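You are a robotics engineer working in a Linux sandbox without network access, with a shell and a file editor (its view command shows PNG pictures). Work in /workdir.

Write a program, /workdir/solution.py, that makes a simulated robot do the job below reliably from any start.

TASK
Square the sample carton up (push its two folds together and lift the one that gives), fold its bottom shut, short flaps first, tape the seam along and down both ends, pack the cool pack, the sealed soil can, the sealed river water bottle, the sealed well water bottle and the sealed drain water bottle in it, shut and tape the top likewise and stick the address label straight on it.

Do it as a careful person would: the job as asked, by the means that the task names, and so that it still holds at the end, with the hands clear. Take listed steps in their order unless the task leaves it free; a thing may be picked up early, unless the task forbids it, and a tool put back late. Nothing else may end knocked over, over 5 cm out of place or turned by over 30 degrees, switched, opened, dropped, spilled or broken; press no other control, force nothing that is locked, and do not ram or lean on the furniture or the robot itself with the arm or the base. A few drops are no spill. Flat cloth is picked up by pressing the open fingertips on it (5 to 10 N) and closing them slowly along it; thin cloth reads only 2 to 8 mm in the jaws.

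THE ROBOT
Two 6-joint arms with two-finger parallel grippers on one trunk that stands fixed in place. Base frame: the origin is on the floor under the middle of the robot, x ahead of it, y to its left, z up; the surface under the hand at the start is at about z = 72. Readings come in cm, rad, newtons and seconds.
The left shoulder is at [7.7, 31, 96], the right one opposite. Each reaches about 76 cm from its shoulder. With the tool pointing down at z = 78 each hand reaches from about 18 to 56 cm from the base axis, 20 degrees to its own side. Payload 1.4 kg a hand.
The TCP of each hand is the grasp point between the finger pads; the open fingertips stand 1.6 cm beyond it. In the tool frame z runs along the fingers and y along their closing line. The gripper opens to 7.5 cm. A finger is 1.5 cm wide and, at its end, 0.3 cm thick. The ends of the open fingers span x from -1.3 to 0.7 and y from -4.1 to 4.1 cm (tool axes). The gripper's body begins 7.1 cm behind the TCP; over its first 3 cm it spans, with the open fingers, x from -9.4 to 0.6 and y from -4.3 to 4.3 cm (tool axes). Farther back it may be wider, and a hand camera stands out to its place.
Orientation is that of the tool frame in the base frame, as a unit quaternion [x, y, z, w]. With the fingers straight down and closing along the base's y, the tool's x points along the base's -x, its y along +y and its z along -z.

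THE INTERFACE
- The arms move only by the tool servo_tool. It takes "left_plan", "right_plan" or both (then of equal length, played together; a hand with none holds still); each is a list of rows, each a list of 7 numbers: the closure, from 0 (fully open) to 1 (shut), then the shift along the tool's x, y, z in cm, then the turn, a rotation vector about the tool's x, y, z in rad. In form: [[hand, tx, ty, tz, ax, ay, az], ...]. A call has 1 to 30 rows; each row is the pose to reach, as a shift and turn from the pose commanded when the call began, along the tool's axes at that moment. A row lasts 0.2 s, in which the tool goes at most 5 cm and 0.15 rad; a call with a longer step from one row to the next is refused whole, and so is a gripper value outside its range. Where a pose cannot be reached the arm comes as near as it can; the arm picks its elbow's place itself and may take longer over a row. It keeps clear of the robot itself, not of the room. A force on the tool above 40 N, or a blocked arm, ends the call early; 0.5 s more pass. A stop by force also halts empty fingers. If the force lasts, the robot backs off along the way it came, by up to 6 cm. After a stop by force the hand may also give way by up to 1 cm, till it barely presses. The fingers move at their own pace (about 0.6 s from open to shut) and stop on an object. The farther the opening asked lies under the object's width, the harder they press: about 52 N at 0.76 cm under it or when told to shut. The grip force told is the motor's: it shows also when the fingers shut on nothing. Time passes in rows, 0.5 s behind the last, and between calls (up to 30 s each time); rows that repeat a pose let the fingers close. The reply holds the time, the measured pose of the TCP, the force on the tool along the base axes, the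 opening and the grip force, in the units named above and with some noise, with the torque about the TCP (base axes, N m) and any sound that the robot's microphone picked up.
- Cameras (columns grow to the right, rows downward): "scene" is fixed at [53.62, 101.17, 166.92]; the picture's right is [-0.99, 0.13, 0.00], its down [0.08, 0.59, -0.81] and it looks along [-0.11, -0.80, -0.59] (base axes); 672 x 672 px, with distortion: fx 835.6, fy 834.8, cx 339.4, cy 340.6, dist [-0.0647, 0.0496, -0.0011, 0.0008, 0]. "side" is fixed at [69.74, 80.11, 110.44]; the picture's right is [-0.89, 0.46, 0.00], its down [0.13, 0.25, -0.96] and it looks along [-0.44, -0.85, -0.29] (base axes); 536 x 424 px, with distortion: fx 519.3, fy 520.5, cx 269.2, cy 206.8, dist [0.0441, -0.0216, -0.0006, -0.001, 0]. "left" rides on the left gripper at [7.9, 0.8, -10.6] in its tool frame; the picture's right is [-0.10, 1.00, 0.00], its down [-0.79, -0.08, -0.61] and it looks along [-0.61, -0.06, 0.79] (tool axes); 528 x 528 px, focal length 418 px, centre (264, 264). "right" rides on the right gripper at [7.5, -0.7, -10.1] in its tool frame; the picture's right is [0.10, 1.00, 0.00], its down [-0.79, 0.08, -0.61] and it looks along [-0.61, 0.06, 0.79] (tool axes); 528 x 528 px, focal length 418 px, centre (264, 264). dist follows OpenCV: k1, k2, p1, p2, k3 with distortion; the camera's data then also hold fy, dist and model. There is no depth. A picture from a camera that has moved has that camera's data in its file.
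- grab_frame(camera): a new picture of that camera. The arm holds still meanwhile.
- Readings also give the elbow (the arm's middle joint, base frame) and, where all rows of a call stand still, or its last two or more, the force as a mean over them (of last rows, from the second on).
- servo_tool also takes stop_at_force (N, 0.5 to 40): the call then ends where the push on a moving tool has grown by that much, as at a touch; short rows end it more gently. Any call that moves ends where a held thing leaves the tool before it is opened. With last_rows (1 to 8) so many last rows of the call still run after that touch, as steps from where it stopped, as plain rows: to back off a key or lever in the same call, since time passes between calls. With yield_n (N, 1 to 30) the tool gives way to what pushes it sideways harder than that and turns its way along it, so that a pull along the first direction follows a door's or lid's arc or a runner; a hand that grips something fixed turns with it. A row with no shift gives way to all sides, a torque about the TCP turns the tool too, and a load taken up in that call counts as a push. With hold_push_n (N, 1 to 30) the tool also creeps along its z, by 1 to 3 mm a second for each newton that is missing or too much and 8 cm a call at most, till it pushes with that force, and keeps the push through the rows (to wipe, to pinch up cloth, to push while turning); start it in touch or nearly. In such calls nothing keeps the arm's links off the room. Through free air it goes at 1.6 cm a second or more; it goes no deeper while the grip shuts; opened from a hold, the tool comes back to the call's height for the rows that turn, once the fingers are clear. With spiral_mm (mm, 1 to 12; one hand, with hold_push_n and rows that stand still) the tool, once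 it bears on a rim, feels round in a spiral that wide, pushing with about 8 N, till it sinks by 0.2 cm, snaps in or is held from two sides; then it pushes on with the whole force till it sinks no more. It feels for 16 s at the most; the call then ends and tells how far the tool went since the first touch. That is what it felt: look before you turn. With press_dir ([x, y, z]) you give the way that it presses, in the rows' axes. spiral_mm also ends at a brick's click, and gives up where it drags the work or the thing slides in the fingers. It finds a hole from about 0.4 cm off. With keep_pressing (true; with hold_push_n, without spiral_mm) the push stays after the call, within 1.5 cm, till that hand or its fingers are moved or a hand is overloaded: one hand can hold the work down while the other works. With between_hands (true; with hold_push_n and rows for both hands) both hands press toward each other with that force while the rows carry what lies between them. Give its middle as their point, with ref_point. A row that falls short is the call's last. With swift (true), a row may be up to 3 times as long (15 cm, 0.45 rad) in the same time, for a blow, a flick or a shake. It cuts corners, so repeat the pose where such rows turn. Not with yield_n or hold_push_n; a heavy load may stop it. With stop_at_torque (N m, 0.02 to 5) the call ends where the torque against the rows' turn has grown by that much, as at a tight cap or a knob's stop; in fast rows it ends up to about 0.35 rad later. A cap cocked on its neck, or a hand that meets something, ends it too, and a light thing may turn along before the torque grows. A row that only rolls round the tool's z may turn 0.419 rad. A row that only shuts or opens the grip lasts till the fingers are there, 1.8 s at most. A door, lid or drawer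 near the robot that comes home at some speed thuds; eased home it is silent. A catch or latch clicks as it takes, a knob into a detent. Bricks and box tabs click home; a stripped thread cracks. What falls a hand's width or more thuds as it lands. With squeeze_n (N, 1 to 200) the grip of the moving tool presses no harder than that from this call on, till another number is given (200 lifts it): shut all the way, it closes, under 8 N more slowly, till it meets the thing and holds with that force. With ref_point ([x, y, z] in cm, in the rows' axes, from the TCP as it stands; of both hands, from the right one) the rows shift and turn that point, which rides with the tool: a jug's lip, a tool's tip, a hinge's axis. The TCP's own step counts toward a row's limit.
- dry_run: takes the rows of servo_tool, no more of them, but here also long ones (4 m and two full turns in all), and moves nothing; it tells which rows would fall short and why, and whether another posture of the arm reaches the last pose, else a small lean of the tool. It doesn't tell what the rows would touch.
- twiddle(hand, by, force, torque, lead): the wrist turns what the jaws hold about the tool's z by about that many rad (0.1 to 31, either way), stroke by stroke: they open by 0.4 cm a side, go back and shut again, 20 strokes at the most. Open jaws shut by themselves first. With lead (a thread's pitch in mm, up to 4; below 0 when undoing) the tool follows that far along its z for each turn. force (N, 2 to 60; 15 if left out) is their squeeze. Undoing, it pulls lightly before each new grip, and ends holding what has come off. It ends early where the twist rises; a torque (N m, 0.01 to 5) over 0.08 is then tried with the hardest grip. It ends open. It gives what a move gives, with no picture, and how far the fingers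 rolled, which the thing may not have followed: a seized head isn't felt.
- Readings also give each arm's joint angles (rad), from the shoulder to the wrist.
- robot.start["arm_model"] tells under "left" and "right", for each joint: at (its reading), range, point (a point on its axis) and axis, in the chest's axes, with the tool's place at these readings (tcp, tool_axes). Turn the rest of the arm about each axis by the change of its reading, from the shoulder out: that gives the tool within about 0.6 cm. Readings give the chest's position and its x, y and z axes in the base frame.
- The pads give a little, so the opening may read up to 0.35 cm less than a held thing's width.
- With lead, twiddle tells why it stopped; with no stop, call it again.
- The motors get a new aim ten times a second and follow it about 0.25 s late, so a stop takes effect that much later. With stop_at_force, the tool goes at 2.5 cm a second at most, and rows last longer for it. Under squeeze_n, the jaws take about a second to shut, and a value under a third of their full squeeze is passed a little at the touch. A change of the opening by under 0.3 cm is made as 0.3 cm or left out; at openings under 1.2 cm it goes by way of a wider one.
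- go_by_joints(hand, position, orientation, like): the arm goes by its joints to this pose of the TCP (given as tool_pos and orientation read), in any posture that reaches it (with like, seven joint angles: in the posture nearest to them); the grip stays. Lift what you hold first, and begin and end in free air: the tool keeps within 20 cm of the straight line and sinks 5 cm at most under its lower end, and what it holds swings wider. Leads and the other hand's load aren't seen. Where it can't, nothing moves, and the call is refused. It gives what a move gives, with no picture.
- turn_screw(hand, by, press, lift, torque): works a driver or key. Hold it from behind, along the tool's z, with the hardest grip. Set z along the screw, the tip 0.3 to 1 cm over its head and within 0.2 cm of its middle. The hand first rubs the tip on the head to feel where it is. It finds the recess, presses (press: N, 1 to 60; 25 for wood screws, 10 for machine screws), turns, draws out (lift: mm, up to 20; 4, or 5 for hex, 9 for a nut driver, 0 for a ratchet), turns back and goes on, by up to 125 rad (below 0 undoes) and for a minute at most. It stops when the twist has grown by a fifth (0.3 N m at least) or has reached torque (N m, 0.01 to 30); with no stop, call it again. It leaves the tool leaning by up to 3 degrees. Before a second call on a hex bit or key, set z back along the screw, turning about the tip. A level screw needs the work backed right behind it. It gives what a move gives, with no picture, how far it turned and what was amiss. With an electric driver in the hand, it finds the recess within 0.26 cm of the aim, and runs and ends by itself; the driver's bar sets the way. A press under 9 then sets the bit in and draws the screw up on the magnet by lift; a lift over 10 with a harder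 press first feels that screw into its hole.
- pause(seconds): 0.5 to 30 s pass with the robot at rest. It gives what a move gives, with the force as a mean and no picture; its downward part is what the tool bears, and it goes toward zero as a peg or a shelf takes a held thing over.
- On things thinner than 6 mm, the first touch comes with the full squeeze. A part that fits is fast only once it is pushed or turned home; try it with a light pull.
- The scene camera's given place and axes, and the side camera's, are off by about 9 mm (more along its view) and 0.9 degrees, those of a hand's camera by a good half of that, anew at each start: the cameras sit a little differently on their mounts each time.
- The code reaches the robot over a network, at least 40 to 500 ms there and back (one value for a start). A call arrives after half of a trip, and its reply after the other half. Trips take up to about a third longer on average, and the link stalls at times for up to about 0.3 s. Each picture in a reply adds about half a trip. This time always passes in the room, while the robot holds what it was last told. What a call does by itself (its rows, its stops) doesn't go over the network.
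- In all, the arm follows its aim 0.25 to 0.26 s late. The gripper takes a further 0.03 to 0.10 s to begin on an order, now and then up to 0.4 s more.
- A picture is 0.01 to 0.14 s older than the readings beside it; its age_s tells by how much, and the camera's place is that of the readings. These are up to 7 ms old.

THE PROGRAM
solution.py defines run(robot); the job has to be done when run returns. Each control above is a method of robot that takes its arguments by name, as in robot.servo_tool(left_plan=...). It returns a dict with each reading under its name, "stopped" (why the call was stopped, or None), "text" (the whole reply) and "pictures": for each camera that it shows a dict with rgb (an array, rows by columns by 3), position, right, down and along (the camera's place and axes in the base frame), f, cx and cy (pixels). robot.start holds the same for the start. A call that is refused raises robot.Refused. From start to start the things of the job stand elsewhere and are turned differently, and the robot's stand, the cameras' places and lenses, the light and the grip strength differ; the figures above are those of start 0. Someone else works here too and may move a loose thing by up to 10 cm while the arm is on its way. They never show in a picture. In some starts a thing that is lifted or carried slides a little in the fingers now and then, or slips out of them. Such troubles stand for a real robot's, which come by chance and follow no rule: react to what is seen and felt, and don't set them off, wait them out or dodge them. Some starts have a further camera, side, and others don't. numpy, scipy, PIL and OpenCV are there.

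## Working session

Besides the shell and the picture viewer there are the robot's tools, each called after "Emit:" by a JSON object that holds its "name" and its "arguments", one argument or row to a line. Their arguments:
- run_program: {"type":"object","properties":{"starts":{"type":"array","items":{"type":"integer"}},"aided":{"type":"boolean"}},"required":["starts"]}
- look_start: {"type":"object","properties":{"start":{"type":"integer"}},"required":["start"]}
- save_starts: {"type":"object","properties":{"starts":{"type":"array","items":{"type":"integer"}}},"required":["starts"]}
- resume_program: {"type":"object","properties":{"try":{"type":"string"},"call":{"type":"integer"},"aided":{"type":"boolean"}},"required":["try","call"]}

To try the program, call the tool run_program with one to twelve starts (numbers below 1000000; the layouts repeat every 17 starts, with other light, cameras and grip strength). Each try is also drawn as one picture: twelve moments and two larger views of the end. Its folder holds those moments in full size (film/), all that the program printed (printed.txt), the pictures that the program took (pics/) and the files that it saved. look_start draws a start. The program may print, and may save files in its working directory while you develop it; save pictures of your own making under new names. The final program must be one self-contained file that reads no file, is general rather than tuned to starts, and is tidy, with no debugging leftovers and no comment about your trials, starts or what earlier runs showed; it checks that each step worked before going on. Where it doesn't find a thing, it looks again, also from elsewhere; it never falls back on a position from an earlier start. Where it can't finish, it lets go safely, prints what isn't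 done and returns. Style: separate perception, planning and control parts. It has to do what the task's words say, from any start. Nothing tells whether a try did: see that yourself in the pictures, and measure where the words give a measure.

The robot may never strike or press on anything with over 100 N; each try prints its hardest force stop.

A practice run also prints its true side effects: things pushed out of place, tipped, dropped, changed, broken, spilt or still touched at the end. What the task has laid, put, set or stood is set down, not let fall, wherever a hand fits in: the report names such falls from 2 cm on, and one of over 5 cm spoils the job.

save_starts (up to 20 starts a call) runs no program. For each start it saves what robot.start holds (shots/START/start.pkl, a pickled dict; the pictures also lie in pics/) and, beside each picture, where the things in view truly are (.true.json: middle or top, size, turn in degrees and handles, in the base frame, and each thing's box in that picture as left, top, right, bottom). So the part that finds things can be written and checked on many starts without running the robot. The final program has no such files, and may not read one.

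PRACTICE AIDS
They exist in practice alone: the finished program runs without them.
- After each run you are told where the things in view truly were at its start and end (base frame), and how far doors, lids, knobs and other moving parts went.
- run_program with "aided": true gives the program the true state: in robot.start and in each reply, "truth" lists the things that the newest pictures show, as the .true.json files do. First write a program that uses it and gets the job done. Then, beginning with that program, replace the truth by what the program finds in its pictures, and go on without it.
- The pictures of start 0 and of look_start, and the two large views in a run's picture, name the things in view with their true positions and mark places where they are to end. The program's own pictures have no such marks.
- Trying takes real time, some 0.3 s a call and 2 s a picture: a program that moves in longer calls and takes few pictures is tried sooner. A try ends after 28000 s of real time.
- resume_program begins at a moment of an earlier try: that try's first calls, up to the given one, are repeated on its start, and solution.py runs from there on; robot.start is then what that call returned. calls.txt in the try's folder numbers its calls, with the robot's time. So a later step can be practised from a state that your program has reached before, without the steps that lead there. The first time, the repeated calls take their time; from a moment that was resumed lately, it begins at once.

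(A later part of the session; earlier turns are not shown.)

```bash
cd /workdir; cat src/f_motions.py src/g_layout.py
```

```text
# ---- the hands' motions

HOME = Place()
PAD = np.array([0.0, 0.0, 0.8])          # between the pads, near the fingertips


class Motion:
    """A step of one hand. way(subject, *style) gives its targets; the styles come best first.

    An awkward style counts as having little room, so it is used only where no other will do.
    """

    def __init__(self, hand, way, *choices, awkward=lambda *style: False):
        self.hand, self.way, self.styles = hand, way, list(itertools.product(*choices))
        self.most_room = np.array([0.8 if awkward(*style) else 9.0 for style in self.styles])

    def rate(self, arm, subject, solids, frames=(HOME,), work=(), **conditions):
        """For each frame by which the subject may be moved: the best style and the room along its way."""
        ways = [self.way(subject, *style) for style in self.styles]
        pos, rot, gap = (np.array([[getattr(target, part) for target in way] for way in ways])
                         for part in ('pos', 'rot', 'gap'))
        rooms = np.tile(1.5 + room_at_work(pos, rot, gap, work).min(-1) if work else self.most_room, (len(frames), 1))
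        fit = rooms[0] > min(1.5, rooms.max() - 0.5) if work else rooms[0] > 0
        origins = np.array([frame.origin for frame in frames])[:, None, None]
        axes = np.array([frame.rot for frame in frames])[:, None, None]
        for batch in np.array_split(np.arange(len(frames)), min(len(frames), 1 + len(frames) * pos.size // 30000)):
            poses = origins[batch] + apply(axes[batch], pos[fit] - HOME.origin), axes[batch] @ rot[fit]
            cells = np.ix_(batch, fit)
            rooms[cells] = np.minimum(rooms[cells], ease(arm, *poses, gap[fit], solids, **conditions).min(-1))
        best = (np.minimum(rooms, 3) - 0.4 * np.linspace(0, 1, len(ways)) - 99 * ~fit).argmax(-1)
        return [self.styles[index] for index in best], rooms[np.arange(len(frames)), best]

    def sweep(self, subject, style):
        """The spheres of the hand along its way."""
        centres = np.vstack([hand_spheres(target.pos, target.rot, target.gap) for target in self.way(subject, *style)])
        return np.c_[centres, np.resize(HAND[:, 3], len(centres))]


def finger(side, gap):
    """The end of one open finger, in the tool frame."""
    return TIP + side * gap / 2 * Y


# Squaring up. The subject is the flat carton's place.

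def stop_fold(flat, dip, head):
    return [Target.tip(flat.at(FLAT_ENDS[0] + u, 0, height), flat.aim(head, dip, head / 2 - 90), 0)
            for u, height in ((-2.4, 4), (-1.6, 0))]


def fold_arc(flat, angle, radius):
    return flat.at(HALF_LENGTH + radius * cos(angle), 0, radius * sin(angle))


def prising(flat, angle, rot):
    """The fingertips on the lifted fold, pushing it toward the other fold as hard as the creases need."""
    point = fold_arc(flat, angle, 15.9) + 0.4 * Z
    force = np.interp(angle, (10, 22, 38, 60, 110), (16, 13, 10, 6.5, 4))
    return Target.tip(point, rot).pushing(force * unit(flat.at(FLAT_ENDS[0]) - point))


def lift_fold(flat, dip, head):
    points = [flat.at(FLAT_ENDS[1] + 2, 0, height) for height in (4, 0)]
    points += [fold_arc(flat, angle, 15.8) for angle in (0, 55, 110)] + [fold_arc(flat, 40, 21)]
    return [Target.tip(point, flat.aim(180 - head, dip, 90 - head / 2), 0) for point in points]


STOP_FOLD = Motion(LEFT, stop_fold, (46, 52, 60), (15, 0, 30, 42, -20, -35), awkward=lambda dip, head: dip > 55)
LIFT_FOLD = Motion(RIGHT, lift_fold, (46, 52, 60), (15, 0, 30, 42, 55, 68), awkward=lambda dip, head: max(dip, head) > 54)

# Standing up. The fingers fork the upper wall's flap, the lower one lifts it, then both pinch it.

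FORK_DEPTH = 3.8


def raised_flap(box, tilt, dip, skew, roll):
    """The hand at the flap while the tube is tipped up about its far end."""
    rise, reach = 2 * HALF_WIDTH * sin(box.shear), 2 * FLAT_SIDE - FORK_DEPTH
    point = box.place.at(1.4 * HALF_WIDTH * cos(box.shear), FLAT_SIDE - reach * cos(tilt) + rise * sin(tilt),
                         reach * sin(tilt) + rise * cos(tilt))
    gap = 0.9 + 1.15 * FORK_DEPTH * sin(max(0, dip - tilt))
    rot = turn(box.place.u, -dip) @ box.place.aim(90 + skew, 0, roll)
    return Target.tip(point, rot, gap, finger(-np.sign(roll), gap))


def fork_flap(box, dip, skew, roll):
    hooked = raised_flap(box, 0, dip, skew, roll)
    under = hooked.opened(hooked.gap + 2.2).shifted(-0.5 * Z)
    outside = under.shifted(-(FORK_DEPTH + 2) * box.place.v)
    return [outside.raised(7), outside, under] + [raised_flap(box, tilt, max(dip, tilt), skew, roll)
                                                  for tilt in (0, 12, 24, 36, 48)]


def lying_like(box):
    """The lying tube that would become this standing one if it were tipped up on the spot."""
    foot = box.place.world(-HALF_WIDTH * heading(box.shear))
    return Box(Place(*foot[:2], box.place.yaw).moved(v=-FLAT_SIDE), box.shear, lying=True)


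def carry_stages(lying, standing):
    """The tube's places, tilts and heights while it is carried to where it shall stand, and set down leaning."""
    goal = lying_like(standing).place
    return [(lying.at(lying.place.toward(goal, share).moved(v=-back)), tilt, height) for share, back, tilt, height in (
        (0, 0, 48, 0), (0.1, 1.5, 52, 1.5), (0.55, 1.5, 60, 1.5), (1, 0, 69, 1.4), (1, 0, 72, 0), (1, 0, 79, 0))]


def carry_tube(lying, standing, skew, roll):
    """While the tube hangs, its flap bends a little."""
    return [raised_flap(box, tilt, tilt + 4 * height, skew, roll).opened(0).raised(height)
            for box, tilt, height in carry_stages(lying, standing)]


FORK_STYLES = (35, 48, 60), (0, 25, -25), (90, -90)
FORK_FLAP = {hand: Motion(hand, fork_flap, *FORK_STYLES) for hand in HANDS}

# Folding. The subject is the standing box.

END = {LEFT: LEFT_END, RIGHT: RIGHT_END}
OUTWARD = {LEFT: -1, RIGHT: 1}


def pinch_end(box, hand):
    """A short flap between the fingers. The two hands stand askew, so that a push squares the tube."""
    place, sign = box.place, OUTWARD[hand]
    point = place.at(sign * HALF_LENGTH, 0, box.top + 5.4) + (2 * sign + 1.5) * heading(place.yaw + box.shear)
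    return Target.tip(point, place.aim(box.shear, 54), 0)


def in_fork(box, angle):
    """The left hand's outer finger on its short flap, whose edge stays between the fingers, and the way to push."""
    point, push = box.on_flap(LEFT_END, angle, 6.1, 0.5, 0.2)
    gap, tilt = np.interp(angle, (10, 22, 34, 46), (0, 2.5, 3.5, 3.8)), np.interp(angle, (22, 70), (0, 15))
    return Target.tip(point, turn(box.place.v, -tilt) @ box.place.aim(90, 55), gap, finger(1, gap)), push


def on_short_flap(box, hand, angle, head, roll, radius=6.2):
    """The shut fingertips on a short flap, and the way to push."""
    point, push = box.on_flap(END[hand], angle, radius, proud=0.5)
    rot = box.place.aim(END[hand] + 180 - OUTWARD[hand] * head, np.interp(angle, (0, 90, 110), (48, 66, 72)), roll)
    return Target.tip(point, rot, 0), push


def fold_short(hand):
    return lambda box, head, roll: [on_short_flap(box, hand, angle, head, roll)[0] for angle in (-20, 45, 108)]


def back_wall(hand):
    def way(box, head, dip, roll):
        sign = OUTWARD[hand]
        rot = box.place.aim(END[hand] + 180 - sign * head, dip, roll)
        return [Target.tip(box.place.at(sign * (HALF_LENGTH + off), 0, box.top - 2.2 + up), rot, 0)
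                for off, up in ((4, 2), (0.5, 0))]
    return way


FOLD_SHORT = {hand: Motion(hand, fold_short(hand), (0, 20, 40, 55, 70), (0, 30, -30, 60, -60)) for hand in HANDS}
BACK_WALL = {hand: Motion(hand, back_wall(hand), (0, 25, 50, 70), (28, 40, 55), (0, 60, -60)) for hand in HANDS}

SKI = np.array([-4.95, 0, -1.2])         # the middle of the fingers' slanted edge


def ski(box, head, lean):
    """The fingers' slanted edge comes down across both short flaps."""
    rot = turn(box.place.u, lean) @ box.place.aim(head, 90 + 31.6)
    return [Target.tip(box.place.at(0, -2.6, box.top + height), rot, 0, SKI) for height in (10, -0.7)]


def on_long_flap(box, side, angle, dip=10, inward=2.5):
    """The hand that pinches a long flap at its left end and turns with it."""
    sign = 1 if side == FAR_SIDE else -1
    point = box.on_flap(side, angle, 5.8, sign * (HALF_LENGTH - 0.35 - inward))[0]
    return Target.tip(point, turn(box.place.u, sign * angle) @ box.place.aim(0, dip), 0)


def roll_long(side):
    return lambda box, dip: [on_long_flap(box, side, 0, dip, -3).opened(4.5)] + [
        on_long_flap(box, side, angle, dip) for angle in (0, 40, 75 if box.on_flaps else 60)]


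def over_long_flap(box, side, angle, head, dip):
    """A fingertip on a long flap, and the way to push. The hand grows steeper, and so stiffer, as the flap sinks.

    On the far flap the hand is open and rolled, so that its other finger comes down on the near flap last.
    """
    along, gap, roll = (6, 5.6, np.interp(angle, (50, 90), (-45, 0))) if side == FAR_SIDE else (3, 0, 0)
    point, push = box.on_flap(side, angle, 5.9, along, 0.4)
    rot = box.place.aim(head, np.interp(angle, (15, 90), (min(dip, 42), dip)), roll)
    return Target.tip(point, rot, gap, finger(1, gap)), push


def shut_long(side):
    return lambda box, *style: [over_long_flap(box, side, angle, *style)[0] for angle in (15, 90)]


SKI_ON = Motion(RIGHT, ski, (0, 180), (0, 8, 15))
ROLL_LONG = {side: Motion(LEFT, roll_long(side), (12, 20, 28)) for side in (FAR_SIDE, NEAR_SIDE)}
SHUT_LONG = {LEFT: Motion(LEFT, shut_long(FAR_SIDE), (0,), (55, 48, 40)),
             RIGHT: Motion(RIGHT, shut_long(NEAR_SIDE), (145, 130, 110), (38, 46))}


def reach_in(box):
    """The farthest poses for packing."""
    return [Target.tip(box.place.at(u, 0, height + lift), box.place.aim(0, dip), 5)
            for u, height, dip in ((0, 1, 90), (-9.2, 6.8, 100)) for lift in (0, 19)]


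REACH_IN = Motion(RIGHT, reach_in)

# Taping, from the right end to the left.

GUN_GRIP = Target([-5.2, -1.7, -0.6], aim(0, 75, 180), 4.4)         # in the gun's frame
HANDLE_WIDTH, BLADE_WAY = 2.2, 137
# Holds for sliding the gun on the table: by the handle, or by the roller with the blade between the fingers.
GUN_HOLDS = [Target(GUN_GRIP.pos, aim(head, dip, roll), HANDLE_WIDTH + 2.2)
             for dip in (90, 75, 60) for head in (0, 180) for roll in (0, 180)] + [
    Target.tip(ROLLER + 1.7 * heading(BLADE_WAY) - 0.2 * Z, aim(BLADE_WAY, dip, 180), 2 * ROLLER_RADIUS + 2.2)
    for dip in (110, 100, 90, 80, 70)]
TAPE_DOWN = 5.2
START_LEAN, EDGE_LEAN, END_LEAN, CUT_LEAN = 10, 78, 54, 34
END_U = HALF_LENGTH + BOARD / 2
ROLLER_U = END_U + ROLLER_RADIUS
HANDOVER_U = 3.5                         # from here on the tape holds the flaps


def in_hand(grip, points):
    return (points - grip.pos) @ grip.rot


HELD_ROLLER = in_hand(GUN_GRIP, ROLLER)
HELD_GUN = Load(4.0, in_hand(GUN_GRIP, 2.5 * X), np.c_[in_hand(GUN_GRIP, GUN_SPHERES[:, :3]), GUN_SPHERES[:, 3]])


def on_gun(place, hold):
    return Target(place.world(hold.pos + GUN_MID * Z), place.rot @ hold.rot, hold.gap)


def roller_at(box, u, height, force=ZERO, lean=None):
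    """The hand when the roller's middle is here, over the seam; the handle leans the way it goes."""
    if lean is None:
        lean = np.interp(u, (-4, HANDOVER_U), (np.interp(height, (-TAPE_DOWN, 0), (END_LEAN, EDGE_LEAN)), START_LEAN))
    axes = box.place.rot @ np.array([sin(lean) * X - cos(lean) * Z, cos(lean) * X + sin(lean) * Z, -Y]).T
    target = Target.tip(box.place.at(u, 0, box.top + height), axes @ GUN_GRIP.rot, 0, HELD_ROLLER)
    return target.pushing(box.place.rot @ force, at=HELD_ROLLER)


def tape_seam(box):
    return [roller_at(box, *stop) for stop in (
        (ROLLER_U + 3, -TAPE_DOWN), (ROLLER_U, 4), (HANDOVER_U, 1), (-2, 1), (-7, 1), (-ROLLER_U, 1),
        (-ROLLER_U, -2), (-ROLLER_U, -TAPE_DOWN), (-ROLLER_U - 1, -TAPE_DOWN, ZERO, CUT_LEAN))]


def taping_spheres(arm, box):
    """The right arm and the gun on their way beyond the handover."""
    way = tape_seam(box)[2:]
    pos, rot = np.array([target.pos for target in way]), np.array([target.rot for target in way])
    gun = pos[:, None] + HELD_GUN.spheres[:, :3] @ np.swapaxes(rot, -1, -2)
    centres = np.concatenate([arm.spheres(arm.solve(pos, rot)[0], HANDLE_WIDTH), gun], 1)
    return centres.reshape(-1, 3), np.tile(np.r_[WIDE_RADII, HELD_GUN.spheres[:, 3]], len(way))


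def pin_down(box, u, head, dip, roll):
    return [Target.tip(box.place.at(u, 5.8, box.top + height), box.place.aim(head, dip, roll), 0) for height in (4, 0)]


TAPE_SEAM = Motion(RIGHT, tape_seam)
PIN_DOWN = Motion(LEFT, pin_down, (-4.5, -6, -7.5), (-50, -35, -20), (35, 26), (-40, 0, -80))

# Turning over. The box is taken between a fingertip on each end wall, beside its centre of mass, and swings round.


def quarter_turn(box):
    """The fingertips' way across the box, as (v, height), while its far side goes under."""
    if box.lying:
        return (-3.6, 7.4), (-3.8, 12.2), (-1.0, 8.85)
    return (-4.0, 11.85), (-1.0, 17.7), (0.0, 12.35)


def after_quarter_turn(box):
    if box.lying:
        return Box(box.place, 90, on_flaps=False)
    return Box(box.place.moved(v=1.3), 90, lying=True, on_flaps=False)


def pivot(place, hand, v, height, head, dip, roll):
    sign = OUTWARD[hand]
    return Target.tip(place.at(sign * (END_U + 0.3), v, height), place.aim(END[hand] + 180 - sign * head, dip, sign * roll), 0)


def turn_over(hand):
    def way(box, *style):
        stops = quarter_turn(box) + quarter_turn(after_quarter_turn(box))[:1]
        return [pivot(box.place, hand, *stop, *style).shifted(OUTWARD[hand] * off * box.place.u)
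                for stop, off in zip(stops, (3, 0, 0, 0))]
    return way


def swing_of(box):
    """The space that the box takes while it is turned over."""
    return [Solid.on(box.place, (-END_U, END_U), (-15, 14), (0, 30))]


TURN_OVER = {hand: Motion(hand, turn_over(hand), (0, 20, 35, 50, 65), (22, 30, 45, 55), (0, 30, 60, 90, -60))
             for hand in HANDS}
# ---- where to work

TUBE_SHEAR = 49                          # about where the squared tube comes to rest when it is let go
DRIFT = -2.0                             # how far squaring up pushes the carton along its length
BERTH = 2.0                              # the further room that the moving carton gets from the items


def as_spheres(points, radius=0.0):
    return np.c_[points, np.full(len(points), radius)]


def room_for(spheres, solids):
    return float(clearance(spheres[:, :3], spheres[:, 3], solids))


def in_the_way(world, zone):
    return [item for item in world.items if room_for(zone, item.solids()) < 1.1]


def all_but_flap(box, side):
    return [panel for index, panel in enumerate(box.panels()) if index != 2 * SIDES.index(side) + 1]


def box_steps(box):
    """The motions at a standing box, each with what it has to keep clear of."""
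    steps = [(motion, {}) for motion in (SKI_ON, *ROLL_LONG.values(), *SHUT_LONG.values())]
    steps += [(TAPE_SEAM, {'held': HELD_GUN.spheres})]
    for hand in HANDS:
        steps += [(FOLD_SHORT[hand], {'work': all_but_flap(box, END[hand])}), (BACK_WALL[hand], {'work': box.panels()})]
    return steps


def plan_work(world, arms):
    """Places for folding and taping, best first, each with its merit and the spheres it needs free."""
    fixtures = world.fixtures()
    foot, floor = patch((-12, 12), (-8.4, 8.4), 3.0, 2.6), patch((-12.5, 12.5), (-12.5, 9), 3.0, 2.6)
    places = [Place(*numbers) for numbers in grid(np.arange(38, 55, 2), np.arange(-28, 5, 2), (-38, -45, -52, -60))]
    places = [place for place in places if world.table.inset(place.world(floor)).min() > 0
              and clearance(place.world(floor), 0.0, fixtures) > 1.5
              and clearance(place.world(foot), 0.0, world.gun.solids(world.gun_home)) > -0.8]
    box, rooms = Box(HOME, 90), np.full(len(places), 3.0)
    turning = [(motion, {'work': swing_of(box)}) for motion in TURN_OVER.values()]
    for subject, steps in ((box.upright(), [(REACH_IN, {})] + box_steps(box.upright())), (box, box_steps(box) + turning)):
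        for motion, conditions in steps:
            if places:
                rooms = np.minimum(rooms, motion.rate(arms[motion.hand], subject, fixtures, places, **conditions)[1])
                places, rooms = [place for place, room in zip(places, rooms) if room > -1], rooms[rooms > -1]
    plans = []
    for place, room in zip(places, rooms):
        for taped in (box.at(place), box.at(place).upright()):
            room = min(room, PIN_DOWN.rate(arms[LEFT], taped, fixtures, other=taping_spheres(arms[RIGHT], taped))[1][0])
        zone = np.vstack([as_spheres(place.world(floor), BERTH), TURN_OVER[LEFT].sweep(box.at(place), (0, 22, 0)),
                          TURN_OVER[RIGHT].sweep(box.at(place), (50, 45, 30))])
        plans.append((min(room, 2) + 0.2 * room - 0.4 * len(in_the_way(world, zone)), place, zone))
    return sorted(plans, key=lambda plan: -plan[0])


def slide_path(world, goal):
    """Places for the flat carton on its way to a goal, or None."""
    start, outline = world.carton.place.moved(8), border((-19.6, 19.6), (-FLAT_SIDE, FLAT_SIDE), 0.6)
    end, best = goal.moved(8), (0.1, None)
    for early, bulge in itertools.product((1, 2, 0.5), (ZERO, 5 * start.v, -5 * start.v, -5 * start.u)):
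        middles = [Place(*(start.toward(end, share).origin + 4 * share * (1 - share) * bulge)[:2],
                         start.toward(end, share ** early).yaw) for share in np.linspace(0, 1, 9)]
        rooms = clearance(np.array([middle.world(outline) for middle in middles]), 0.0, world.fixtures() + TRUNK)
        room = min(1.5, (rooms + np.linspace(1, 0, 9) ** 4)[1:].min())
        if room > best[0] + 0.2 and world.table.inset(np.array([middle.origin for middle in middles])).min() > 5:
            best = room, [middle.moved(-8) for middle in middles]
    return best[1]


def plan_slide(world, arms, places, solids):
    """The ways of two fingertips, far apart, that press on the flat carton and lead it through these places."""
    spots = grid(np.arange(-9, 27, 7), (-10.5, 0, 10.5), [1.0])
    tips, styles = np.stack([place.world(spots) for place in places], 1), grid((0, 30, -30), (70, 55), (0, 60, -60))
    spot, rooms, rots, spheres = np.arange(len(spots)).repeat(3), {}, {}, {}
    for hand, arm in arms.items():
        head, dip, roll = styles.T[:, None, :, None]
        rot = aim(bearing(tips - arm.base)[:, None] + head, dip, roll)
        room = ease(arm, (tips[:, None] - rot @ TIP)[:, :, ::2], rot[:, :, ::2], 0, solids).min(-1)
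        merit = np.minimum(room, 3) - np.linspace(0, 0.3, len(styles))
        style = (merit.reshape(len(spots), 3, -1).argmax(-1) + np.arange(3) * len(styles) // 3).ravel()
        rots[hand], rooms[hand] = rot[spot, style], np.minimum(room[spot, style], world.table.inset(tips).min(1)[spot])
        spheres[hand] = arm.spheres(arm.solve(tips[spot] - rots[hand] @ TIP, rots[hand])[0][:, ::4])
    room, span = np.minimum(rooms[LEFT][:, None], rooms[RIGHT]), norm(spots[spot][:, None] - spots[spot])
    left, right = np.nonzero((room > 0.3) & (span > 12))
    room = np.minimum(room[left, right], separation(spheres[LEFT][left], WIDE_RADII, spheres[RIGHT][right], WIDE_RADII).min(-1) - 2)
    if not np.any(room > 0.3):
        return None
    best = np.where(room > 0.3, np.minimum(room, 2.5) + np.minimum(span[left, right], 26) / 6, 0).argmax()
    return {hand: [Target.tip(tip, rot, 0) for tip, rot in zip(tips[spot[index]], rots[hand][index])]
            for hand, index in ((LEFT, left[best]), (RIGHT, right[best]))}


def tube_sweep(lying, standing):
    """Points of the tube on its way from lying to standing."""
    corners = lying.place.local(np.vstack(lying.pieces())) - FLAT_SIDE * Y
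    corners = np.vstack([corners, (corners[:, None] + corners[::5]).reshape(-1, 3)[::7] / 2])
    stages = [(lying, 0, 0), (lying, 24, 0)] + carry_stages(lying, standing)
    return np.vstack([box.place.world(corners @ spin(0, math.radians(tilt)) + FLAT_SIDE * Y)
                      for box, tilt, _ in stages + [(stages[-1][0], 90, 0)]])


def plan_raising(world, arms, lying, work, solids):
    """How to stand the lying tube up at the work place: the room, the hand, its style and the standing tube."""
    best = (-np.inf,)
    for twist in (0, -15, -30):
        standing = Box(work.moved(yaw=twist), lying.shear)
        room = min(3, clearance(tube_sweep(lying, standing), 0.0, solids + TRUNK) + 1,
                   *(Motion(hand, lambda box: [pinch_end(box, hand).opened(5).raised(up) for up in (0, 5)])
                     .rate(arms[hand], standing, solids)[1][0] for hand in HANDS))
        for hand in HANDS:
            motion = Motion(hand, lambda _, dip, *rest: fork_flap(lying, dip, *rest) + carry_tube(lying, standing, *rest),
                            *FORK_STYLES)
            (style,), (ease_of_arm,) = motion.rate(arms[hand], None, solids)
            if min(room, ease_of_arm) > best[0] + 0.2:
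                best = min(room, ease_of_arm), hand, style, standing
    return best


def raising_zone(lying, hand, style, standing):
    return np.vstack([as_spheres(tube_sweep(lying, standing), BERTH), FORK_FLAP[hand].sweep(lying, style)])


def plan_squaring(world, arms, work, zone):
    """The place for squaring the carton up, with its merit and all spheres that have to be free."""
    fixtures, sheet = world.fixtures(), patch(FLAT_ENDS, (-FLAT_SIDE, FLAT_SIDE), 0.6, 3.0)
    tips = np.array([[FLAT_ENDS[0] - 3, 0, 0], [FLAT_ENDS[1] + 3, 0, 0], [0, FLAT_SIDE, 0]])
    places = [world.carton.place] + [Place(*numbers).moved(-8) for numbers in grid(
        np.arange(28, 54, 1.5), np.arange(-32, 16, 2), np.arange(-135, -44, 6))]
    places = [place for place in places if world.table.inset(place.world(tips)).min() > 2
              and world.table.inset(place.world(sheet)).min() > -6 and place.world(sheet)[:, 0].min() > 16.7
              and clearance(place.world(sheet), 0.0, fixtures) > 1]
    if not places:
        return None
    ratings = [motion.rate(arms[motion.hand], HOME, fixtures, places) for motion in (STOP_FOLD, LIFT_FOLD)]
    rooms = np.minimum(np.minimum(ratings[0][1], ratings[1][1]), np.maximum(
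        *(FORK_FLAP[hand].rate(arms[hand], Box(HOME.moved(DRIFT), TUBE_SHEAR, True), fixtures, places)[1] for hand in HANDS)))

    def merit(place, room, spheres):
        return (min(room, 2) + 0.2 * min(room, 3) - 0.4 * len(in_the_way(world, spheres))
                - place.distance(work) / 60 + 0.4 * (place is world.carton.place))

    plans = []
    for index in np.flatnonzero(rooms > 0.3):
        place = places[index]
        spheres = np.vstack([zone, as_spheres(place.moved(DRIFT).world(sheet), BERTH), STOP_FOLD.sweep(place, ratings[0][0][index]),
                             LIFT_FOLD.sweep(place, ratings[1][0][index])])
        plans.append((merit(place, rooms[index], spheres), place, rooms[index], spheres))
    best = None
    for bound, place, room, spheres in sorted(plans, key=lambda plan: -plan[0])[:40]:
        if best and best[0] >= bound:
            break
        lying = Box(place.moved(DRIFT), TUBE_SHEAR, True)
        raising, hand, style, standing = plan_raising(world, arms, lying, work, fixtures)
        path = slide_path(world, place) if raising > 0.3 else None
        if path and plan_slide(world, arms, path[:5], fixtures) and plan_slide(world, arms, path[4:], fixtures):
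            spheres = np.vstack([spheres, raising_zone(lying, hand, style, standing),
                                 *(as_spheres(stop.world(sheet), BERTH / 2) for stop in path[1:])])
            if not best or merit(place, min(room, raising), spheres) > best[0]:
                best = merit(place, min(room, raising), spheres), place, spheres
    return best


def plan_layout(world, arms):
    """Where to square up, where to work, and the spheres that the items have to be clear of."""
    tried, best = [], None
    for merit, work, zone in plan_work(world, arms):
        if len(tried) < (2 if best else 6) and all(work.distance(other) > 4 for other in tried):
            tried.append(work)
            squaring = plan_squaring(world, arms, work, zone)
            if squaring and (not best or merit + squaring[0] > best[0]):
                best = merit + squaring[0], squaring[1], work, squaring[2]
    if not best:
        raise Setback('no room to work in')
    return best[1:]
```

```bash
cd /workdir; cat src/e_planning.py | head -90; cat tmp/plan.py tmp/p4.py tmp/f7.py
```

```text
# =====================================================================================================
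# Planning
# =====================================================================================================

PARKED = np.array([-0.6, 0.0, 1.35, 1.1, 1.57, 0.0])
RANDOM = np.random.default_rng(1)
PAST_TIP = np.flatnonzero(FROM_TIP > 2.4)                           # spheres that must never touch the work
TAPER = np.clip(FROM_TIP / 10, 0.3, 1)[PAST_TIP]                    # near the tips less room will do
JOINT_SWEEP = np.array([45, 45, 38, 24, 18, 10.0])                  # cm that the hand goes for one rad


class World:
    """Everything on the table, as last seen."""

    def __init__(self):
        self.table = self.gun_home = None
        self.leaflet, self.feeder, self.gun, self.carton = Leaflet(), make_feeder(), make_gun(), make_flat_carton()
        self.bottles = [make_bottle(f'{water} water bottle', colour)
                        for water, colour in (('river', BLUE), ('well', GREEN), ('drain', RED))]
        self.items, self.packed = [make_cool_pack(), make_can()] + self.bottles, []

    def things(self):
        return [self.leaflet, self.feeder, self.gun, self.carton] + self.items

    def fixtures(self):
        """The obstacles that have to stay where they are."""
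        return self.solids(self.carton, *self.items)

    def solids(self, *without):
        """All obstacles but these things. Until the leaflet is found, all space at its height is one."""
        if self.leaflet.place is None:
            return [Solid([60, 0, TABLE_Z], [200, 200, Leaflet.HEIGHT + 1])]
        return self.table.surroundings() + [solid for thing in self.things() if thing.place is not None
                                            and thing not in without for solid in thing.solids()]


def room_left(arm, q, gap, solids, other=None, held=()):
    """How much room (cm) an arm has in these postures; only the fingertips may touch the table.

    `other` holds the other arm's spheres, `held` those of a load in the tool frame.
    """
    spheres = arm.spheres(q, gap)
    room = [trunk_clearance(spheres) - 1.5, clearance(spheres, RADII, solids),
            ((spheres[..., PAST_TIP, 2] - RADII[PAST_TIP] - TABLE_Z) / TAPER).min(-1)]
    if other is not None:
        room.append(separation(spheres, WIDE_RADII, *other))
    if len(held):
        pos, rot = arm.pose(q)
        load = pos[..., None, :] + held[:, :3] @ np.swapaxes(rot, -1, -2)
        links = slice(len(HAND) + 4, None)
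        room += [clearance(load, held[:, 3], [*solids, *TRUNK, *SHOULDERS]),
                 (load[..., 2] - held[:, 3] - TABLE_Z).min(-1),
                 separation(load, held[:, 3], spheres[..., links, :], RADII[links])]
        if other is not None:
            room.append(separation(load, held[:, 3], *other))
    return np.min(room, 0)


def room_at_work(pos, rot, gap, work):
    """How much room a hand has at solids that only its fingertips may touch."""
    own = PAST_TIP < len(HAND)
    spheres, radii = hand_spheres(pos, rot, gap)[..., PAST_TIP[own], :], RADII[PAST_TIP[own]]
    return np.min([((solid.distance(spheres) - radii) / TAPER[own]).min(-1) for solid in work], 0)


def ease(arm, pos, rot, gap, solids, **conditions):
    """Like room_left, for poses of the tool; nearness to the joints' limits counts as lack of room."""
    q, leeway = arm.solve(pos, rot)
    room, gap = np.array(20 * leeway), np.broadcast_to(gap, leeway.shape).ravel()
    able = np.flatnonzero(leeway > 0)
    for batch in np.array_split(able, 1 + len(able) // 800) if len(able) else ():
        room.flat[batch] = np.minimum(room.flat[batch],
                                      room_left(arm, q.reshape(-1, 6)[batch], gap[batch], solids, **conditions))
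    return room


def plan_route(arm, start, goal, room, wanted=3.0):
    """Postures from start to goal between which `room` (a function of postures) stays ample."""
    ends = np.array([start, goal])
    end_room = np.minimum(room(ends), wanted) - 0.4

    def slack(q):
        away = (np.abs(q[..., None, :] - ends) * JOINT_SWEEP).max(-1)
        outward = arm.chain(q)[0][..., 4, :] - arm.base
        radial = (outward * heading(np.degrees(arm.sign * q[..., 0]))).sum(-1)
        return np.minimum(room(q) - np.minimum(wanted, (end_room + 0.1 * away).min(-1)), radial - 5)

    def free(a, b):
        line = np.linspace(a, b, 3 + int(norm((b - a) * JOINT_SWEEP) / 1.5))
        return slack(line[::6]).min() > 0 and slack(line).min() > 0
import sys,glob,pickle,time; sys.path.insert(0,'/workdir/dev')
from sol import *
np.set_printoptions(precision=1,suppress=True,linewidth=220)
short=lambda n:n.replace('sample ','').replace('sealed ','').replace('red ','').replace('carton leaflet','leaflet')
ARMS={h:Arm(h) for h in HANDS}
def world_of(n):
    T={short(k):v for k,v in pickle.load(open(glob.glob(f'/workdir/runs/05[23]_start{n}/data.pkl')[0],'rb'))[2].items()}; w=World()
    for t in w.things():
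        if t.name in T: t.place=Place(*T[t.name]['centre'][:2],T[t.name]['yaw'])
    tb=Place(*w.gun.place.origin[:2],round((w.gun.place.yaw-10)/45)*45).moved(8.35,35); w.table=Table(tb,np.array([32,55])); w.leaflet.place=tb.moved(20.1,-25.4,-90)
    return w
def why(h,t,solids=(),work=(),other=None,held=None,tag=''):
    arm=ARMS[h]; q,lee=arm.solve(t.pos,t.rot); S=arm.spheres(q,t.gap); o,r=S[PAST_TIP],RADII[PAST_TIP]; d={'ik':20*lee,'trunk':trunk_clearance(S)-1.5,'table':((o[:,2]-r-72)/TAPER).min()}
    if len(solids): d['solids']=clearance(S,RADII,solids)
    if len(work):
        m=np.array([(s.distance(o)-r)/TAPER for s in work]); i,k=np.unravel_index(m.argmin(),m.shape); k=PAST_TIP[k]; d[f'work{i}@{HAND[k,:3] if k<len(HAND) else k}']=m.min()
    if other is not None: d['other']=separation(S,RADII,*other)
    d['all']=room_left(arm,q,t.gap,solids,other,() if held is None else held)
    print('   ',tag,{k:round(float(v),1) for k,v in d.items() if v<3},np.degrees(q).round())
from plan import *
res={}
for n in map(int,sys.argv[1:]):
    w=world_of(n); w.gun_home=w.gun.place; t0=time.time(); arm=ARMS[RIGHT]
    def stage():
        g=staging_places(w,arm)
        if not g: print(n,'no staging',end=' '); return
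        try: hold,path=plan_gun_shift(w,arm,*g)
        except Setback as e: print(n,e,end=' '); return
        w.gun.place=path[-1]
        print(n,'t%.0f gun'%(time.time()-t0),GUN_HOLDS.index(hold),path[-1].numbers-path[0].numbers,'%.1f %.1f'%(room_at_gun(arm,hold,path,w.solids(w.gun)).min(),room_to_lift(arm,path[-1:],w.solids(w.gun))[0]),end=' '); return 1
    staged=stage()
    t0=time.time(); P=plan_work(w,ARMS); t1=time.time()
    try:
        F,W,zone=plan_layout(w,ARMS); L=Box(F.moved(DRIFT),TUBE_SHEAR,True); r=plan_raising(w,ARMS,L,W,w.fixtures()); s=plan_slide(w,ARMS,slide_path(w,F),w.fixtures()); s=(0,s and round(norm(s[LEFT][0].pos-s[RIGHT][0].pos)))
        print('t%.0f %.0f'%(t1-t0,time.time()-t1),len(P),'%.1f'%P[0][0],'W',W.numbers,'F',F.moved(8).numbers,'sq',[(m.rate(ARMS[m.hand],F,w.fixtures())[0][0],round(m.rate(ARMS[m.hand],F,w.fixtures())[1][0],1).item()) for m in (STOP_FOLD,LIFT_FOLD)],'up %.1f'%r[0],r[1:3],r[3].place.yaw,'slide',s[1:],len(in_the_way(w,zone))); res[n]=(F,W,zone,w.gun.place)
        if not staged: w.carton=Box(W,90); w.items=[]; stage(); print()
    except Setback as e: print(e,len(P),P and (P[0][0],P[0][1].numbers))
    pickle.dump(res,open(f'lay_{sys.argv[1]}.pkl','wb'))
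import sys; sys.path.insert(0,'/workdir/dev')
from sol import *
for W in (Place(42,-12,-60),Place(42,-20,-52),Place(40,-22,-60),Place(44,-22,-60)):
    b=Box(W,90); print(W.numbers,[TURN_OVER[h].rate(Arm(h),b,[],work=swing_of(b)) for h in HANDS])
```

```bash
cd /workdir; cat src/c_control.py src/j_worker.py
```

```text
# =====================================================================================================
# Control
# =====================================================================================================

CREEP = 0.25                             # cm in a row: slow enough to touch hard things gently


class Stopped(Setback):
    """The robot ended a move early."""


class Load:
    """What a hand holds: its weight, its centre and covering spheres, in the tool frame."""

    def __init__(self, weight=0.0, centre=ZERO, spheres=np.zeros((0, 4))):
        self.weight, self.centre, self.spheres = weight, centre, spheres

    def wrench(self, rot):
        force = self.weight * Z + 0 * rot[..., 0]
        return np.concatenate([force, np.cross(rot @ self.centre / 100, force)], -1)


class Hands:
    """Moves both hands to true poses, allowing for the arms' offsets, softness and friction."""

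    ROW_SHIFT, ROW_TURN, CALL_ROWS = 4.5, 0.14, 30

    def __init__(self, robot):
        self.robot, self.reading = robot, robot.start
        self.arms = {hand: Arm(hand) for hand in HANDS}
        self.loads = {hand: Load() for hand in HANDS}
        self.drag = {hand: np.zeros(6) for hand in HANDS}       # -1..1: which way each joint last moved
        self.droop = {hand: np.zeros(6) for hand in HANDS}      # how far the joints rest off their command
        self.command = {hand: self.read_pose(hand) for hand in HANDS}
        self.targets = {hand: Target(*self.command[hand], FULL_GAP) for hand in HANDS}
        self.sounds = ''

    def call(self, name, **arguments):
        try:
            reply = getattr(self.robot, name)(**arguments)
        except self.robot.Refused as refusal:
            raise Setback(f'{name} was refused: {refusal}') from None
        if 'left_tool_pos' in reply:
            self.reading = reply
        self.sounds += reply['text']
        return reply

    # ---- readings

    def read_pose(self, hand):
        rot = Rotation.from_quat(self.reading[hand + '_orientation']).as_matrix()
        return np.array(self.reading[hand + '_tool_pos'], float), rot

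    def read_joints(self, hand):
        return self.arms[hand].solve(*self.read_pose(hand))[0]

    def wrench(self, hand):
        target = self.targets[hand]
        return target.wrench + self.loads[hand].wrench(target.rot)

    def joints(self, hand):
        q = self.read_joints(hand)
        return q + self.arms[hand].bending(q, self.wrench(hand), self.drag[hand])

    def pose(self, hand):
        """Where the hand truly is."""
        return Target(*self.arms[hand].pose(self.joints(hand)), self.gap(hand))

    def gap(self, hand):
        return float(self.reading[hand + '_finger_gap'])

    def lag(self, hand, offset=TIP):
        """How far a point of the tool has stayed off its target."""
        return self.pose(hand).point(offset) - self.targets[hand].point(offset)

    def spheres(self, hand):
        """Centres and radii that cover an arm and its load."""
        pose, held = self.pose(hand), self.loads[hand].spheres
        centres = self.arms[hand].spheres(self.joints(hand), self.gap(hand))
        return np.vstack([centres, pose.pos + held[:, :3] @ pose.rot.T]), np.r_[WIDE_RADII, held[:, 3]]

    def heard(self, word):
        return word in self.sounds

    # ---- moves

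    def adopt(self, hand):
        """Take the present pose as the hand's target."""
        pose = self.pose(hand)
        self.targets[hand] = Target(pose.pos, pose.rot, self.targets[hand].gap)

    def move(self, speed=2.0, turn_rate=7.0, ramp=1.0, rest=1, options=None, **ways):
        """Go straight through each hand's way points, the hands in step.

        speed, turn_rate and ramp bound the cm, degrees and newtons of change in one row.
        """
        ways = {hand: way if isinstance(way, list) else [way] for hand, way in ways.items()}
        now = {hand: self.targets[hand] for hand in ways}
        paths = {hand: [] for hand in ways}
        for index in range(max(map(len, ways.values()))):
            ahead, rows = {}, 1
            for hand, way in ways.items():
                a, b = now[hand], way[min(index, len(way) - 1)]
                ahead[hand] = b if b.gap is not None else b.opened(a.gap)
                rows = max(rows, norm(b.pos - a.pos) / speed, norm(b.wrench[:3] - a.wrench[:3]) / ramp,
                           math.degrees(norm(to_rotvec(a.rot.T @ b.rot))) / turn_rate)
            rows = math.ceil(rows - 1e-6)
            for hand in ways:
                paths[hand] += [now[hand].toward(ahead[hand], (row + 1) / rows) for row in range(rows)]
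            now = ahead
        self.play({hand: path + path[-1:] * rest for hand, path in paths.items()}, options)

    def follow(self, hand, postures, gap, pace=1.0):
        """Go through postures, straight in joint space."""
        arm, path, self.droop[hand] = self.arms[hand], [], np.zeros(6)
        for a, b in zip(postures, postures[1:]):
            line = arm.pose(np.linspace(a, b, 8))[0]
            rows = math.ceil(max(np.abs(b - a).max() / 0.11, norm(np.diff(line, axis=0)).sum() / 3.5, 1) / pace)
            path += [Target(*arm.pose(a + (b - a) * min(1, row / rows)), gap) for row in range(1, rows + 2)]
        self.play({hand: path + path[-1:]})

    def grip(self, hand, gap, rest=2, **options):
        self.play({hand: [self.targets[hand].opened(gap)] * (1 + rest)}, options)

    def bear_down(self, hand, force):
        """Press down where the hand is, but not so hard that the robot takes the arm's giving for a jam."""
        arm, target = self.arms[hand], self.targets[hand].slack()
        q = arm.solve(target.pos, target.rot)[0]
        give = norm(arm.pose(q + arm.torques(q, target.pushing(-Z).wrench) / STIFFNESS)[0] - target.pos)
        self.move(**{hand: target.pushing(-min(force, 2.4 / max(0.01, give - 0.55)) * Z)})

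    def relax(self, *hands):
        """Let the hands' push fade."""
        self.move(**{hand: self.targets[hand].slack() for hand in hands})

    def settle(self, *hands, within=0.5):
        """In free air: learn how far the joints rest off their targets and make up for it."""
        off = [hand for hand in hands if norm(self.lag(hand)) > within]
        for hand in off:
            target = self.targets[hand]
            error = self.arms[hand].solve(target.pos, target.rot)[0] - self.joints(hand)
            error[np.abs(error) < 0.004] = 0
            self.droop[hand] = np.clip(self.droop[hand] + 0.85 * error, -0.035, 0.035)
            self.drag[hand] = np.where(error, np.sign(error), self.drag[hand])
        if off:
            self.move(**{hand: self.targets[hand] for hand in off})

    def skim(self, hand, start, way):
        """Go a level way in short steps, keeping the height closely, till something holds the hand back."""
        trim = 0.0
        for distance in np.arange(0, norm(way), 0.6):
            self.move(CREEP, **{hand: start.shifted(distance * unit(way) + trim * Z)})
            if self.lag(hand) @ unit(way) < -0.7:
                return
            trim -= 0.7 * (self.lag(hand)[2] + trim)
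        raise Setback('nothing was felt')

    def commands(self, hand, path):
        """The poses to ask for so that the soft arm comes to the path's targets."""
        arm, path = self.arms[hand], [self.targets[hand]] + path
        rots = np.array([target.rot for target in path])
        q = arm.solve(np.array([target.pos for target in path]), rots)[0]
        wrench = np.array([target.wrench for target in path]) + self.loads[hand].wrench(rots)
        drags = [self.drag[hand]]
        for step in np.diff(q, axis=0):
            drags.append(np.clip(drags[-1] + step / math.radians(0.4), -1, 1))
        self.drag[hand], drags = drags[-1], np.array(drags)
        q += arm.torques(q, wrench) / STIFFNESS + STICTION * drags + self.droop[hand] - arm.bending(q, wrench, drags)
        return list(zip(*arm.pose(np.clip(q[1:], JOINT_LOW + 0.01, JOINT_HIGH - 0.01))))

    def play(self, paths, options=None):
        """Send each hand's targets as rows; a row is split where its command would step too far."""
        wanted = {hand: self.commands(hand, path) for hand, path in paths.items()}
        now, rows = {hand: self.command[hand] for hand in paths}, []
        for index in range(len(next(iter(paths.values())))):
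            steps = {hand: (wanted[hand][index][0] - pos, to_rotvec(rot.T @ wanted[hand][index][1]))
                     for hand, (pos, rot) in now.items()}
            parts = math.ceil(max(1, *(max(norm(shift) / self.ROW_SHIFT, norm(twist) / self.ROW_TURN)
                                       for shift, twist in steps.values())))
            for share in np.arange(1, parts + 1) / parts:
                rows.append({hand: (pos + share * steps[hand][0], rot @ from_rotvec(share * steps[hand][1]),
                                    paths[hand][index]) for hand, (pos, rot) in now.items()})
            now = {hand: wanted[hand][index] for hand in paths}
        for first in range(0, len(rows), self.CALL_ROWS):
            self.send(rows[first:first + self.CALL_ROWS], options or {})

    def send(self, rows, options):
        plans = {}
        for hand in rows[0]:
            origin, axes = self.command[hand]
            plans[hand + '_plan'] = [
                [float(np.clip(1 - target.gap / FULL_GAP, 0, 1)), *((pos - origin) @ axes).tolist(),
                 *to_rotvec(axes.T @ rot).tolist()] for pos, rot, target in (row[hand] for row in rows)]
        reply = self.call('servo_tool', **plans, **options)
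        for hand, (pos, rot, target) in rows[-1].items():
            self.command[hand], self.targets[hand] = (pos, rot), target
        trouble = reply['stopped'] or next((key for key in reply if 'out of reach' in key), None)
        if trouble:
            for hand in rows[-1]:
                self.command[hand] = self.read_pose(hand)
                self.adopt(hand)
            raise Stopped(trouble)


# =====================================================================================================
# The job
# =====================================================================================================

OVERVIEWS = {LEFT: [((35, 42, 124), (45, 42)), ((42, 25, 124), (58, 18)), ((36, 14, 124), (38, -2))],
             RIGHT: [((20, -60, 117), (12, -54)), ((38, -38, 124), (45, -40)), ((34, -18, 122), (32, -18))]}


class Worker:
    """The robot with its senses and its map of the table: travelling, looking and finding."""

    def __init__(self, robot):
        self.hands = Hands(robot)
        self.eyes = Eyes(self.hands)
        self.world = World()
        self.arms = self.hands.arms
        self.work = None

    # ---- travelling

    def travel(self, hand, goal, gap=None, without=()):
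        """Take a hand round all obstacles to a target or a posture."""
        hands, arm, exact = self.hands, self.arms[hand], isinstance(goal, Target)
        if exact:
            gap = goal.gap
            goal, leeway = arm.solve(goal.pos, goal.rot)
            if leeway < 0:
                raise Setback('a pose is out of reach')
        now = hands.targets[hand]
        gap = now.gap if gap is None else gap
        solids, other, widest = self.world.solids(*without), hands.spheres(OTHER[hand]), max(gap, hands.gap(hand))
        route = plan_route(arm, arm.solve(now.pos, now.rot)[0], goal,
                           lambda q: room_left(arm, q, widest, solids, other=other, held=hands.loads[hand].spheres))
        hands.follow(hand, route, gap, 0.6 if hands.loads[hand].weight else 1.0)
        if exact:
            hands.settle(hand)

    def park(self, *hands):
        for hand in hands:
            if np.abs(self.hands.joints(hand) - PARKED).max() > 0.1:
                self.travel(hand, PARKED)

    def approach(self, **targets):
        """Bring hands to their targets; an arm that stands in the way is parked first."""
        for hand, target in targets.items():
            arm = self.arms[hand]
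            there = arm.spheres(arm.solve(target.pos, target.rot)[0], target.gap)
            if separation(there, WIDE_RADII, *self.hands.spheres(OTHER[hand])) < (8 if hand in list(targets)[:1] else 1):
                self.park(OTHER[hand])
            self.travel(hand, target)

    # ---- looking

    def overview(self, hand, eye, spot):
        """The easiest posture that puts a hand's camera at `eye`, looking at a spot on the table."""
        arm, (offset, tilt) = self.arms[hand], self.eyes.mount(hand)
        line = np.array([*spot, TABLE_Z]) - eye
        rot = aim(bearing(line), np.degrees(np.arcsin(-unit(line)[2])), np.arange(0, 360, 10)) @ spin(0, -0.1) @ tilt.T
        pos = eye - rot @ offset
        q = arm.solve(pos, rot)[0]
        return q[(np.minimum(ease(arm, pos, rot, FULL_GAP, []), 4) - 0.3 * np.abs(q[:, 5])).argmax()]

    def look_at(self, hand, points, distances=(25, 38), without=(), unlike=()):
        """A picture from a viewpoint that shows as many of the points as may be, away from earlier ones."""
        arm, points = self.arms[hand], np.atleast_2d(points)
        q, seen, eyes = sample_views(arm, self.eyes.mount(hand), points.mean(0, keepdims=True), distances,
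                                     self.world.solids(), self.hands.spheres(OTHER[hand]), 1500)
        if not len(q):
            return None
        x, y, _ = np.moveaxis(image_points(arm, self.eyes.mount(hand), q, points), -1, 0)
        seen = (np.abs(x) < 0.6) & (y > -0.6) & (y < np.where(np.abs(x) < 0.2, 0.3, -0.1))
        seen &= in_sight(eyes, points, self.world.solids(*without))
        score = (4 * seen.mean(1) + unit(eyes - points.mean(0))[:, 2]
                 - norm((q - self.hands.joints(hand)) * JOINT_SWEEP) / 80)
        for picture in unlike:
            score -= np.maximum(0, 1 - norm(eyes - picture.pos) / 20)
        self.travel(hand, q[score.argmax()], FULL_GAP)
        return self.eyes.take(hand)

    # ---- the first survey

    def survey(self):
        """Calibrate arms and cameras, and map the table."""
        world, pictures = self.world, []
        for views in zip(OVERVIEWS[LEFT], OVERVIEWS[RIGHT]):
            for hand, view in zip(HANDS, views):
                self.hands.follow(hand, [self.hands.joints(hand), self.overview(hand, *view)], FULL_GAP)
                pictures.append(self.eyes.take(hand))
        pictures.append(self.eyes.take('scene'))
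        singles = [Survey([picture], (40, 0), 65) for picture in pictures]
        for bottle in world.bottles:
            bottle.place = consensus(bottle, singles)
        world.carton.place = Survey(pictures, (35, -5), 65).search(world.carton, np.arange(-195, -14, 6))[0]
        landmarks = [thing for thing in (world.carton, *world.bottles) if thing.place is not None]
        sightings = self.sight_all(landmarks, pictures)
        calibrate(self.eyes, pictures, sightings)
        self.map_table(pictures)
        spots = np.vstack([world.carton.place.world(cuboid(FLAT_ENDS, (-FLAT_SIDE, FLAT_SIDE), (2,)))]
                          + [bottle.place.at(0, 0, 8.5) for bottle in world.bottles if bottle.place is not None])
        for hand in HANDS:
            self.park(OTHER[hand])
            for posture in calibration_views(self.arms[hand], self.eyes.mount(hand), spots, world.solids(),
                                             self.hands.spheres(OTHER[hand]), 6):
                self.travel(hand, posture)
                pictures.append(self.eyes.take(hand))
                sightings += self.sight_all(landmarks, pictures[-1:])
        self.park(RIGHT)
        pictures.append(self.eyes.take('scene'))
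        self.residual = calibrate(self.eyes, pictures, sightings + self.sight_all(landmarks, pictures[-1:]))
        for hand in HANDS:
            self.hands.adopt(hand)
        self.map_table(pictures)

    @staticmethod
    def sight_all(things, pictures):
        sightings = [(thing, picture, sight(thing, picture)) for thing in things for picture in pictures]
        return [sighting for sighting in sightings if sighting[2] is not None]

    def map_table(self, pictures):
        world, survey = self.world, Survey(pictures, (35, -5), 90)
        world.table = find_table(survey)
        facing = world.table.place.yaw - 90
        cells = np.dstack([survey.points, np.full(survey.points.shape[:2], TABLE_Z)])
        allowed = world.table.inset(cells) > 0
        turns = {world.leaflet: facing + np.arange(-12, 13, 4), world.carton: facing + np.arange(-90, 90, 5)}
        self.scores = {}
        for thing in [world.leaflet, world.carton, world.feeder, world.gun, *world.bottles, *world.items[:2]]:
            place, score = survey.search(thing, turns.get(thing), allowed)
            thing.place, quality = measure(thing, place, pictures)
            self.scores[thing.name] = score, quality
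            for solid in thing.solids():
                allowed &= solid.distance(cells) > 0

    # ---- finding things again

    def search_near(self, thing, pictures, reach=15, turns=36):
        """Where the pictures show a thing that may have been shifted a little, and how clearly."""
        survey = Survey(pictures, thing.place.origin, reach + thing.radius)
        cells = np.dstack([survey.points, np.full(survey.points.shape[:2], TABLE_Z)])
        allowed = norm(cells - thing.place.origin) < reach
        allowed &= clearance(cells[..., None, :] + Z / 2, 0.0, self.world.solids(thing, *self.world.items)) > 0
        return survey.search(thing, thing.place.yaw + np.arange(-turns, turns + 1, 4) if thing.period else None, allowed)

    def outline_points(self, thing):
        corners = np.vstack([solid.centre + (CORNERS * solid.half) @ solid.rot.T for solid in thing.solids()])
        return corners[corners[:, 2] > TABLE_Z + 0.5] + Z

    def views_of(self, thing, distances, hands=HANDS):
        """More and more pictures of a thing: yields all that were taken so far."""
        pictures = [self.eyes.take('scene')]
        for hand in sorted(hands, key=lambda hand: norm(self.arms[hand].base - thing.place.origin)) * 2:
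            picture = self.look_at(hand, self.outline_points(thing), distances, (thing,), pictures)
            if picture:
                pictures.append(picture)
                yield pictures

    def find(self, thing, hands=HANDS):
        """Measure a thing anew, from more viewpoints as long as it doesn't show clearly."""
        for pictures in self.views_of(thing, (20 + thing.radius / 2, 32 + thing.radius / 2), hands):
            place, score = self.search_near(thing, pictures)
            place, quality = measure(thing, place, pictures)
            self.scores[thing.name] = score, quality
            if score > 0.45 and quality > 0.35:
                thing.place = place
                return
        raise Setback(f'the {thing.name} is not to be seen')

    def confirm(self, thing, *hands):
        """From where the hands wait: make sure that a thing is still in its place, and measure it once more."""
        pictures = [self.eyes.take(name) for name in ('scene', *hands)]
        (_, anywhere), (_, here) = self.search_near(thing, pictures, 12, 20), self.search_near(thing, pictures, 2, 4)
        self.scores[thing.name] = anywhere, here
        if anywhere > max(here + 0.15, 0.3):
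            raise Setback(f'the {thing.name} is not where it was')
        return measure(thing, thing.place, pictures, 0.7)[0]

    def find_box(self, shear=6, flaps=10, hands=HANDS, or_else=()):
        """Measure the opened carton anew; its shear and its flaps may have changed by about so much."""
        world = self.world
        for pictures in self.views_of(world.carton, (36, 50), hands):
            box, quality = locate_box([world.carton, *or_else], pictures, [3, 3, 8, shear] + [flaps] * 4)
            self.scores['box'] = quality, len(pictures)
            if quality > 0.55:
                world.carton = box
                return box
        raise Setback('the carton is not to be seen as expected')

    def confirm_box(self, *hands, flaps=0):
        """From where the hands wait: make sure that the carton is still in its place."""
        box = self.world.carton
        seen, _ = locate_box([box], [self.eyes.take(name) for name in ('scene', *hands)], [3, 3, 6, 0] + [flaps] * 4)
        self.scores['box'] = seen.numbers - box.numbers
        if seen.place.distance(box.place) > 1.8 or abs(seen.place.yaw - box.place.yaw) > 7:
            raise Setback('the carton is not where it was')
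        return seen
```

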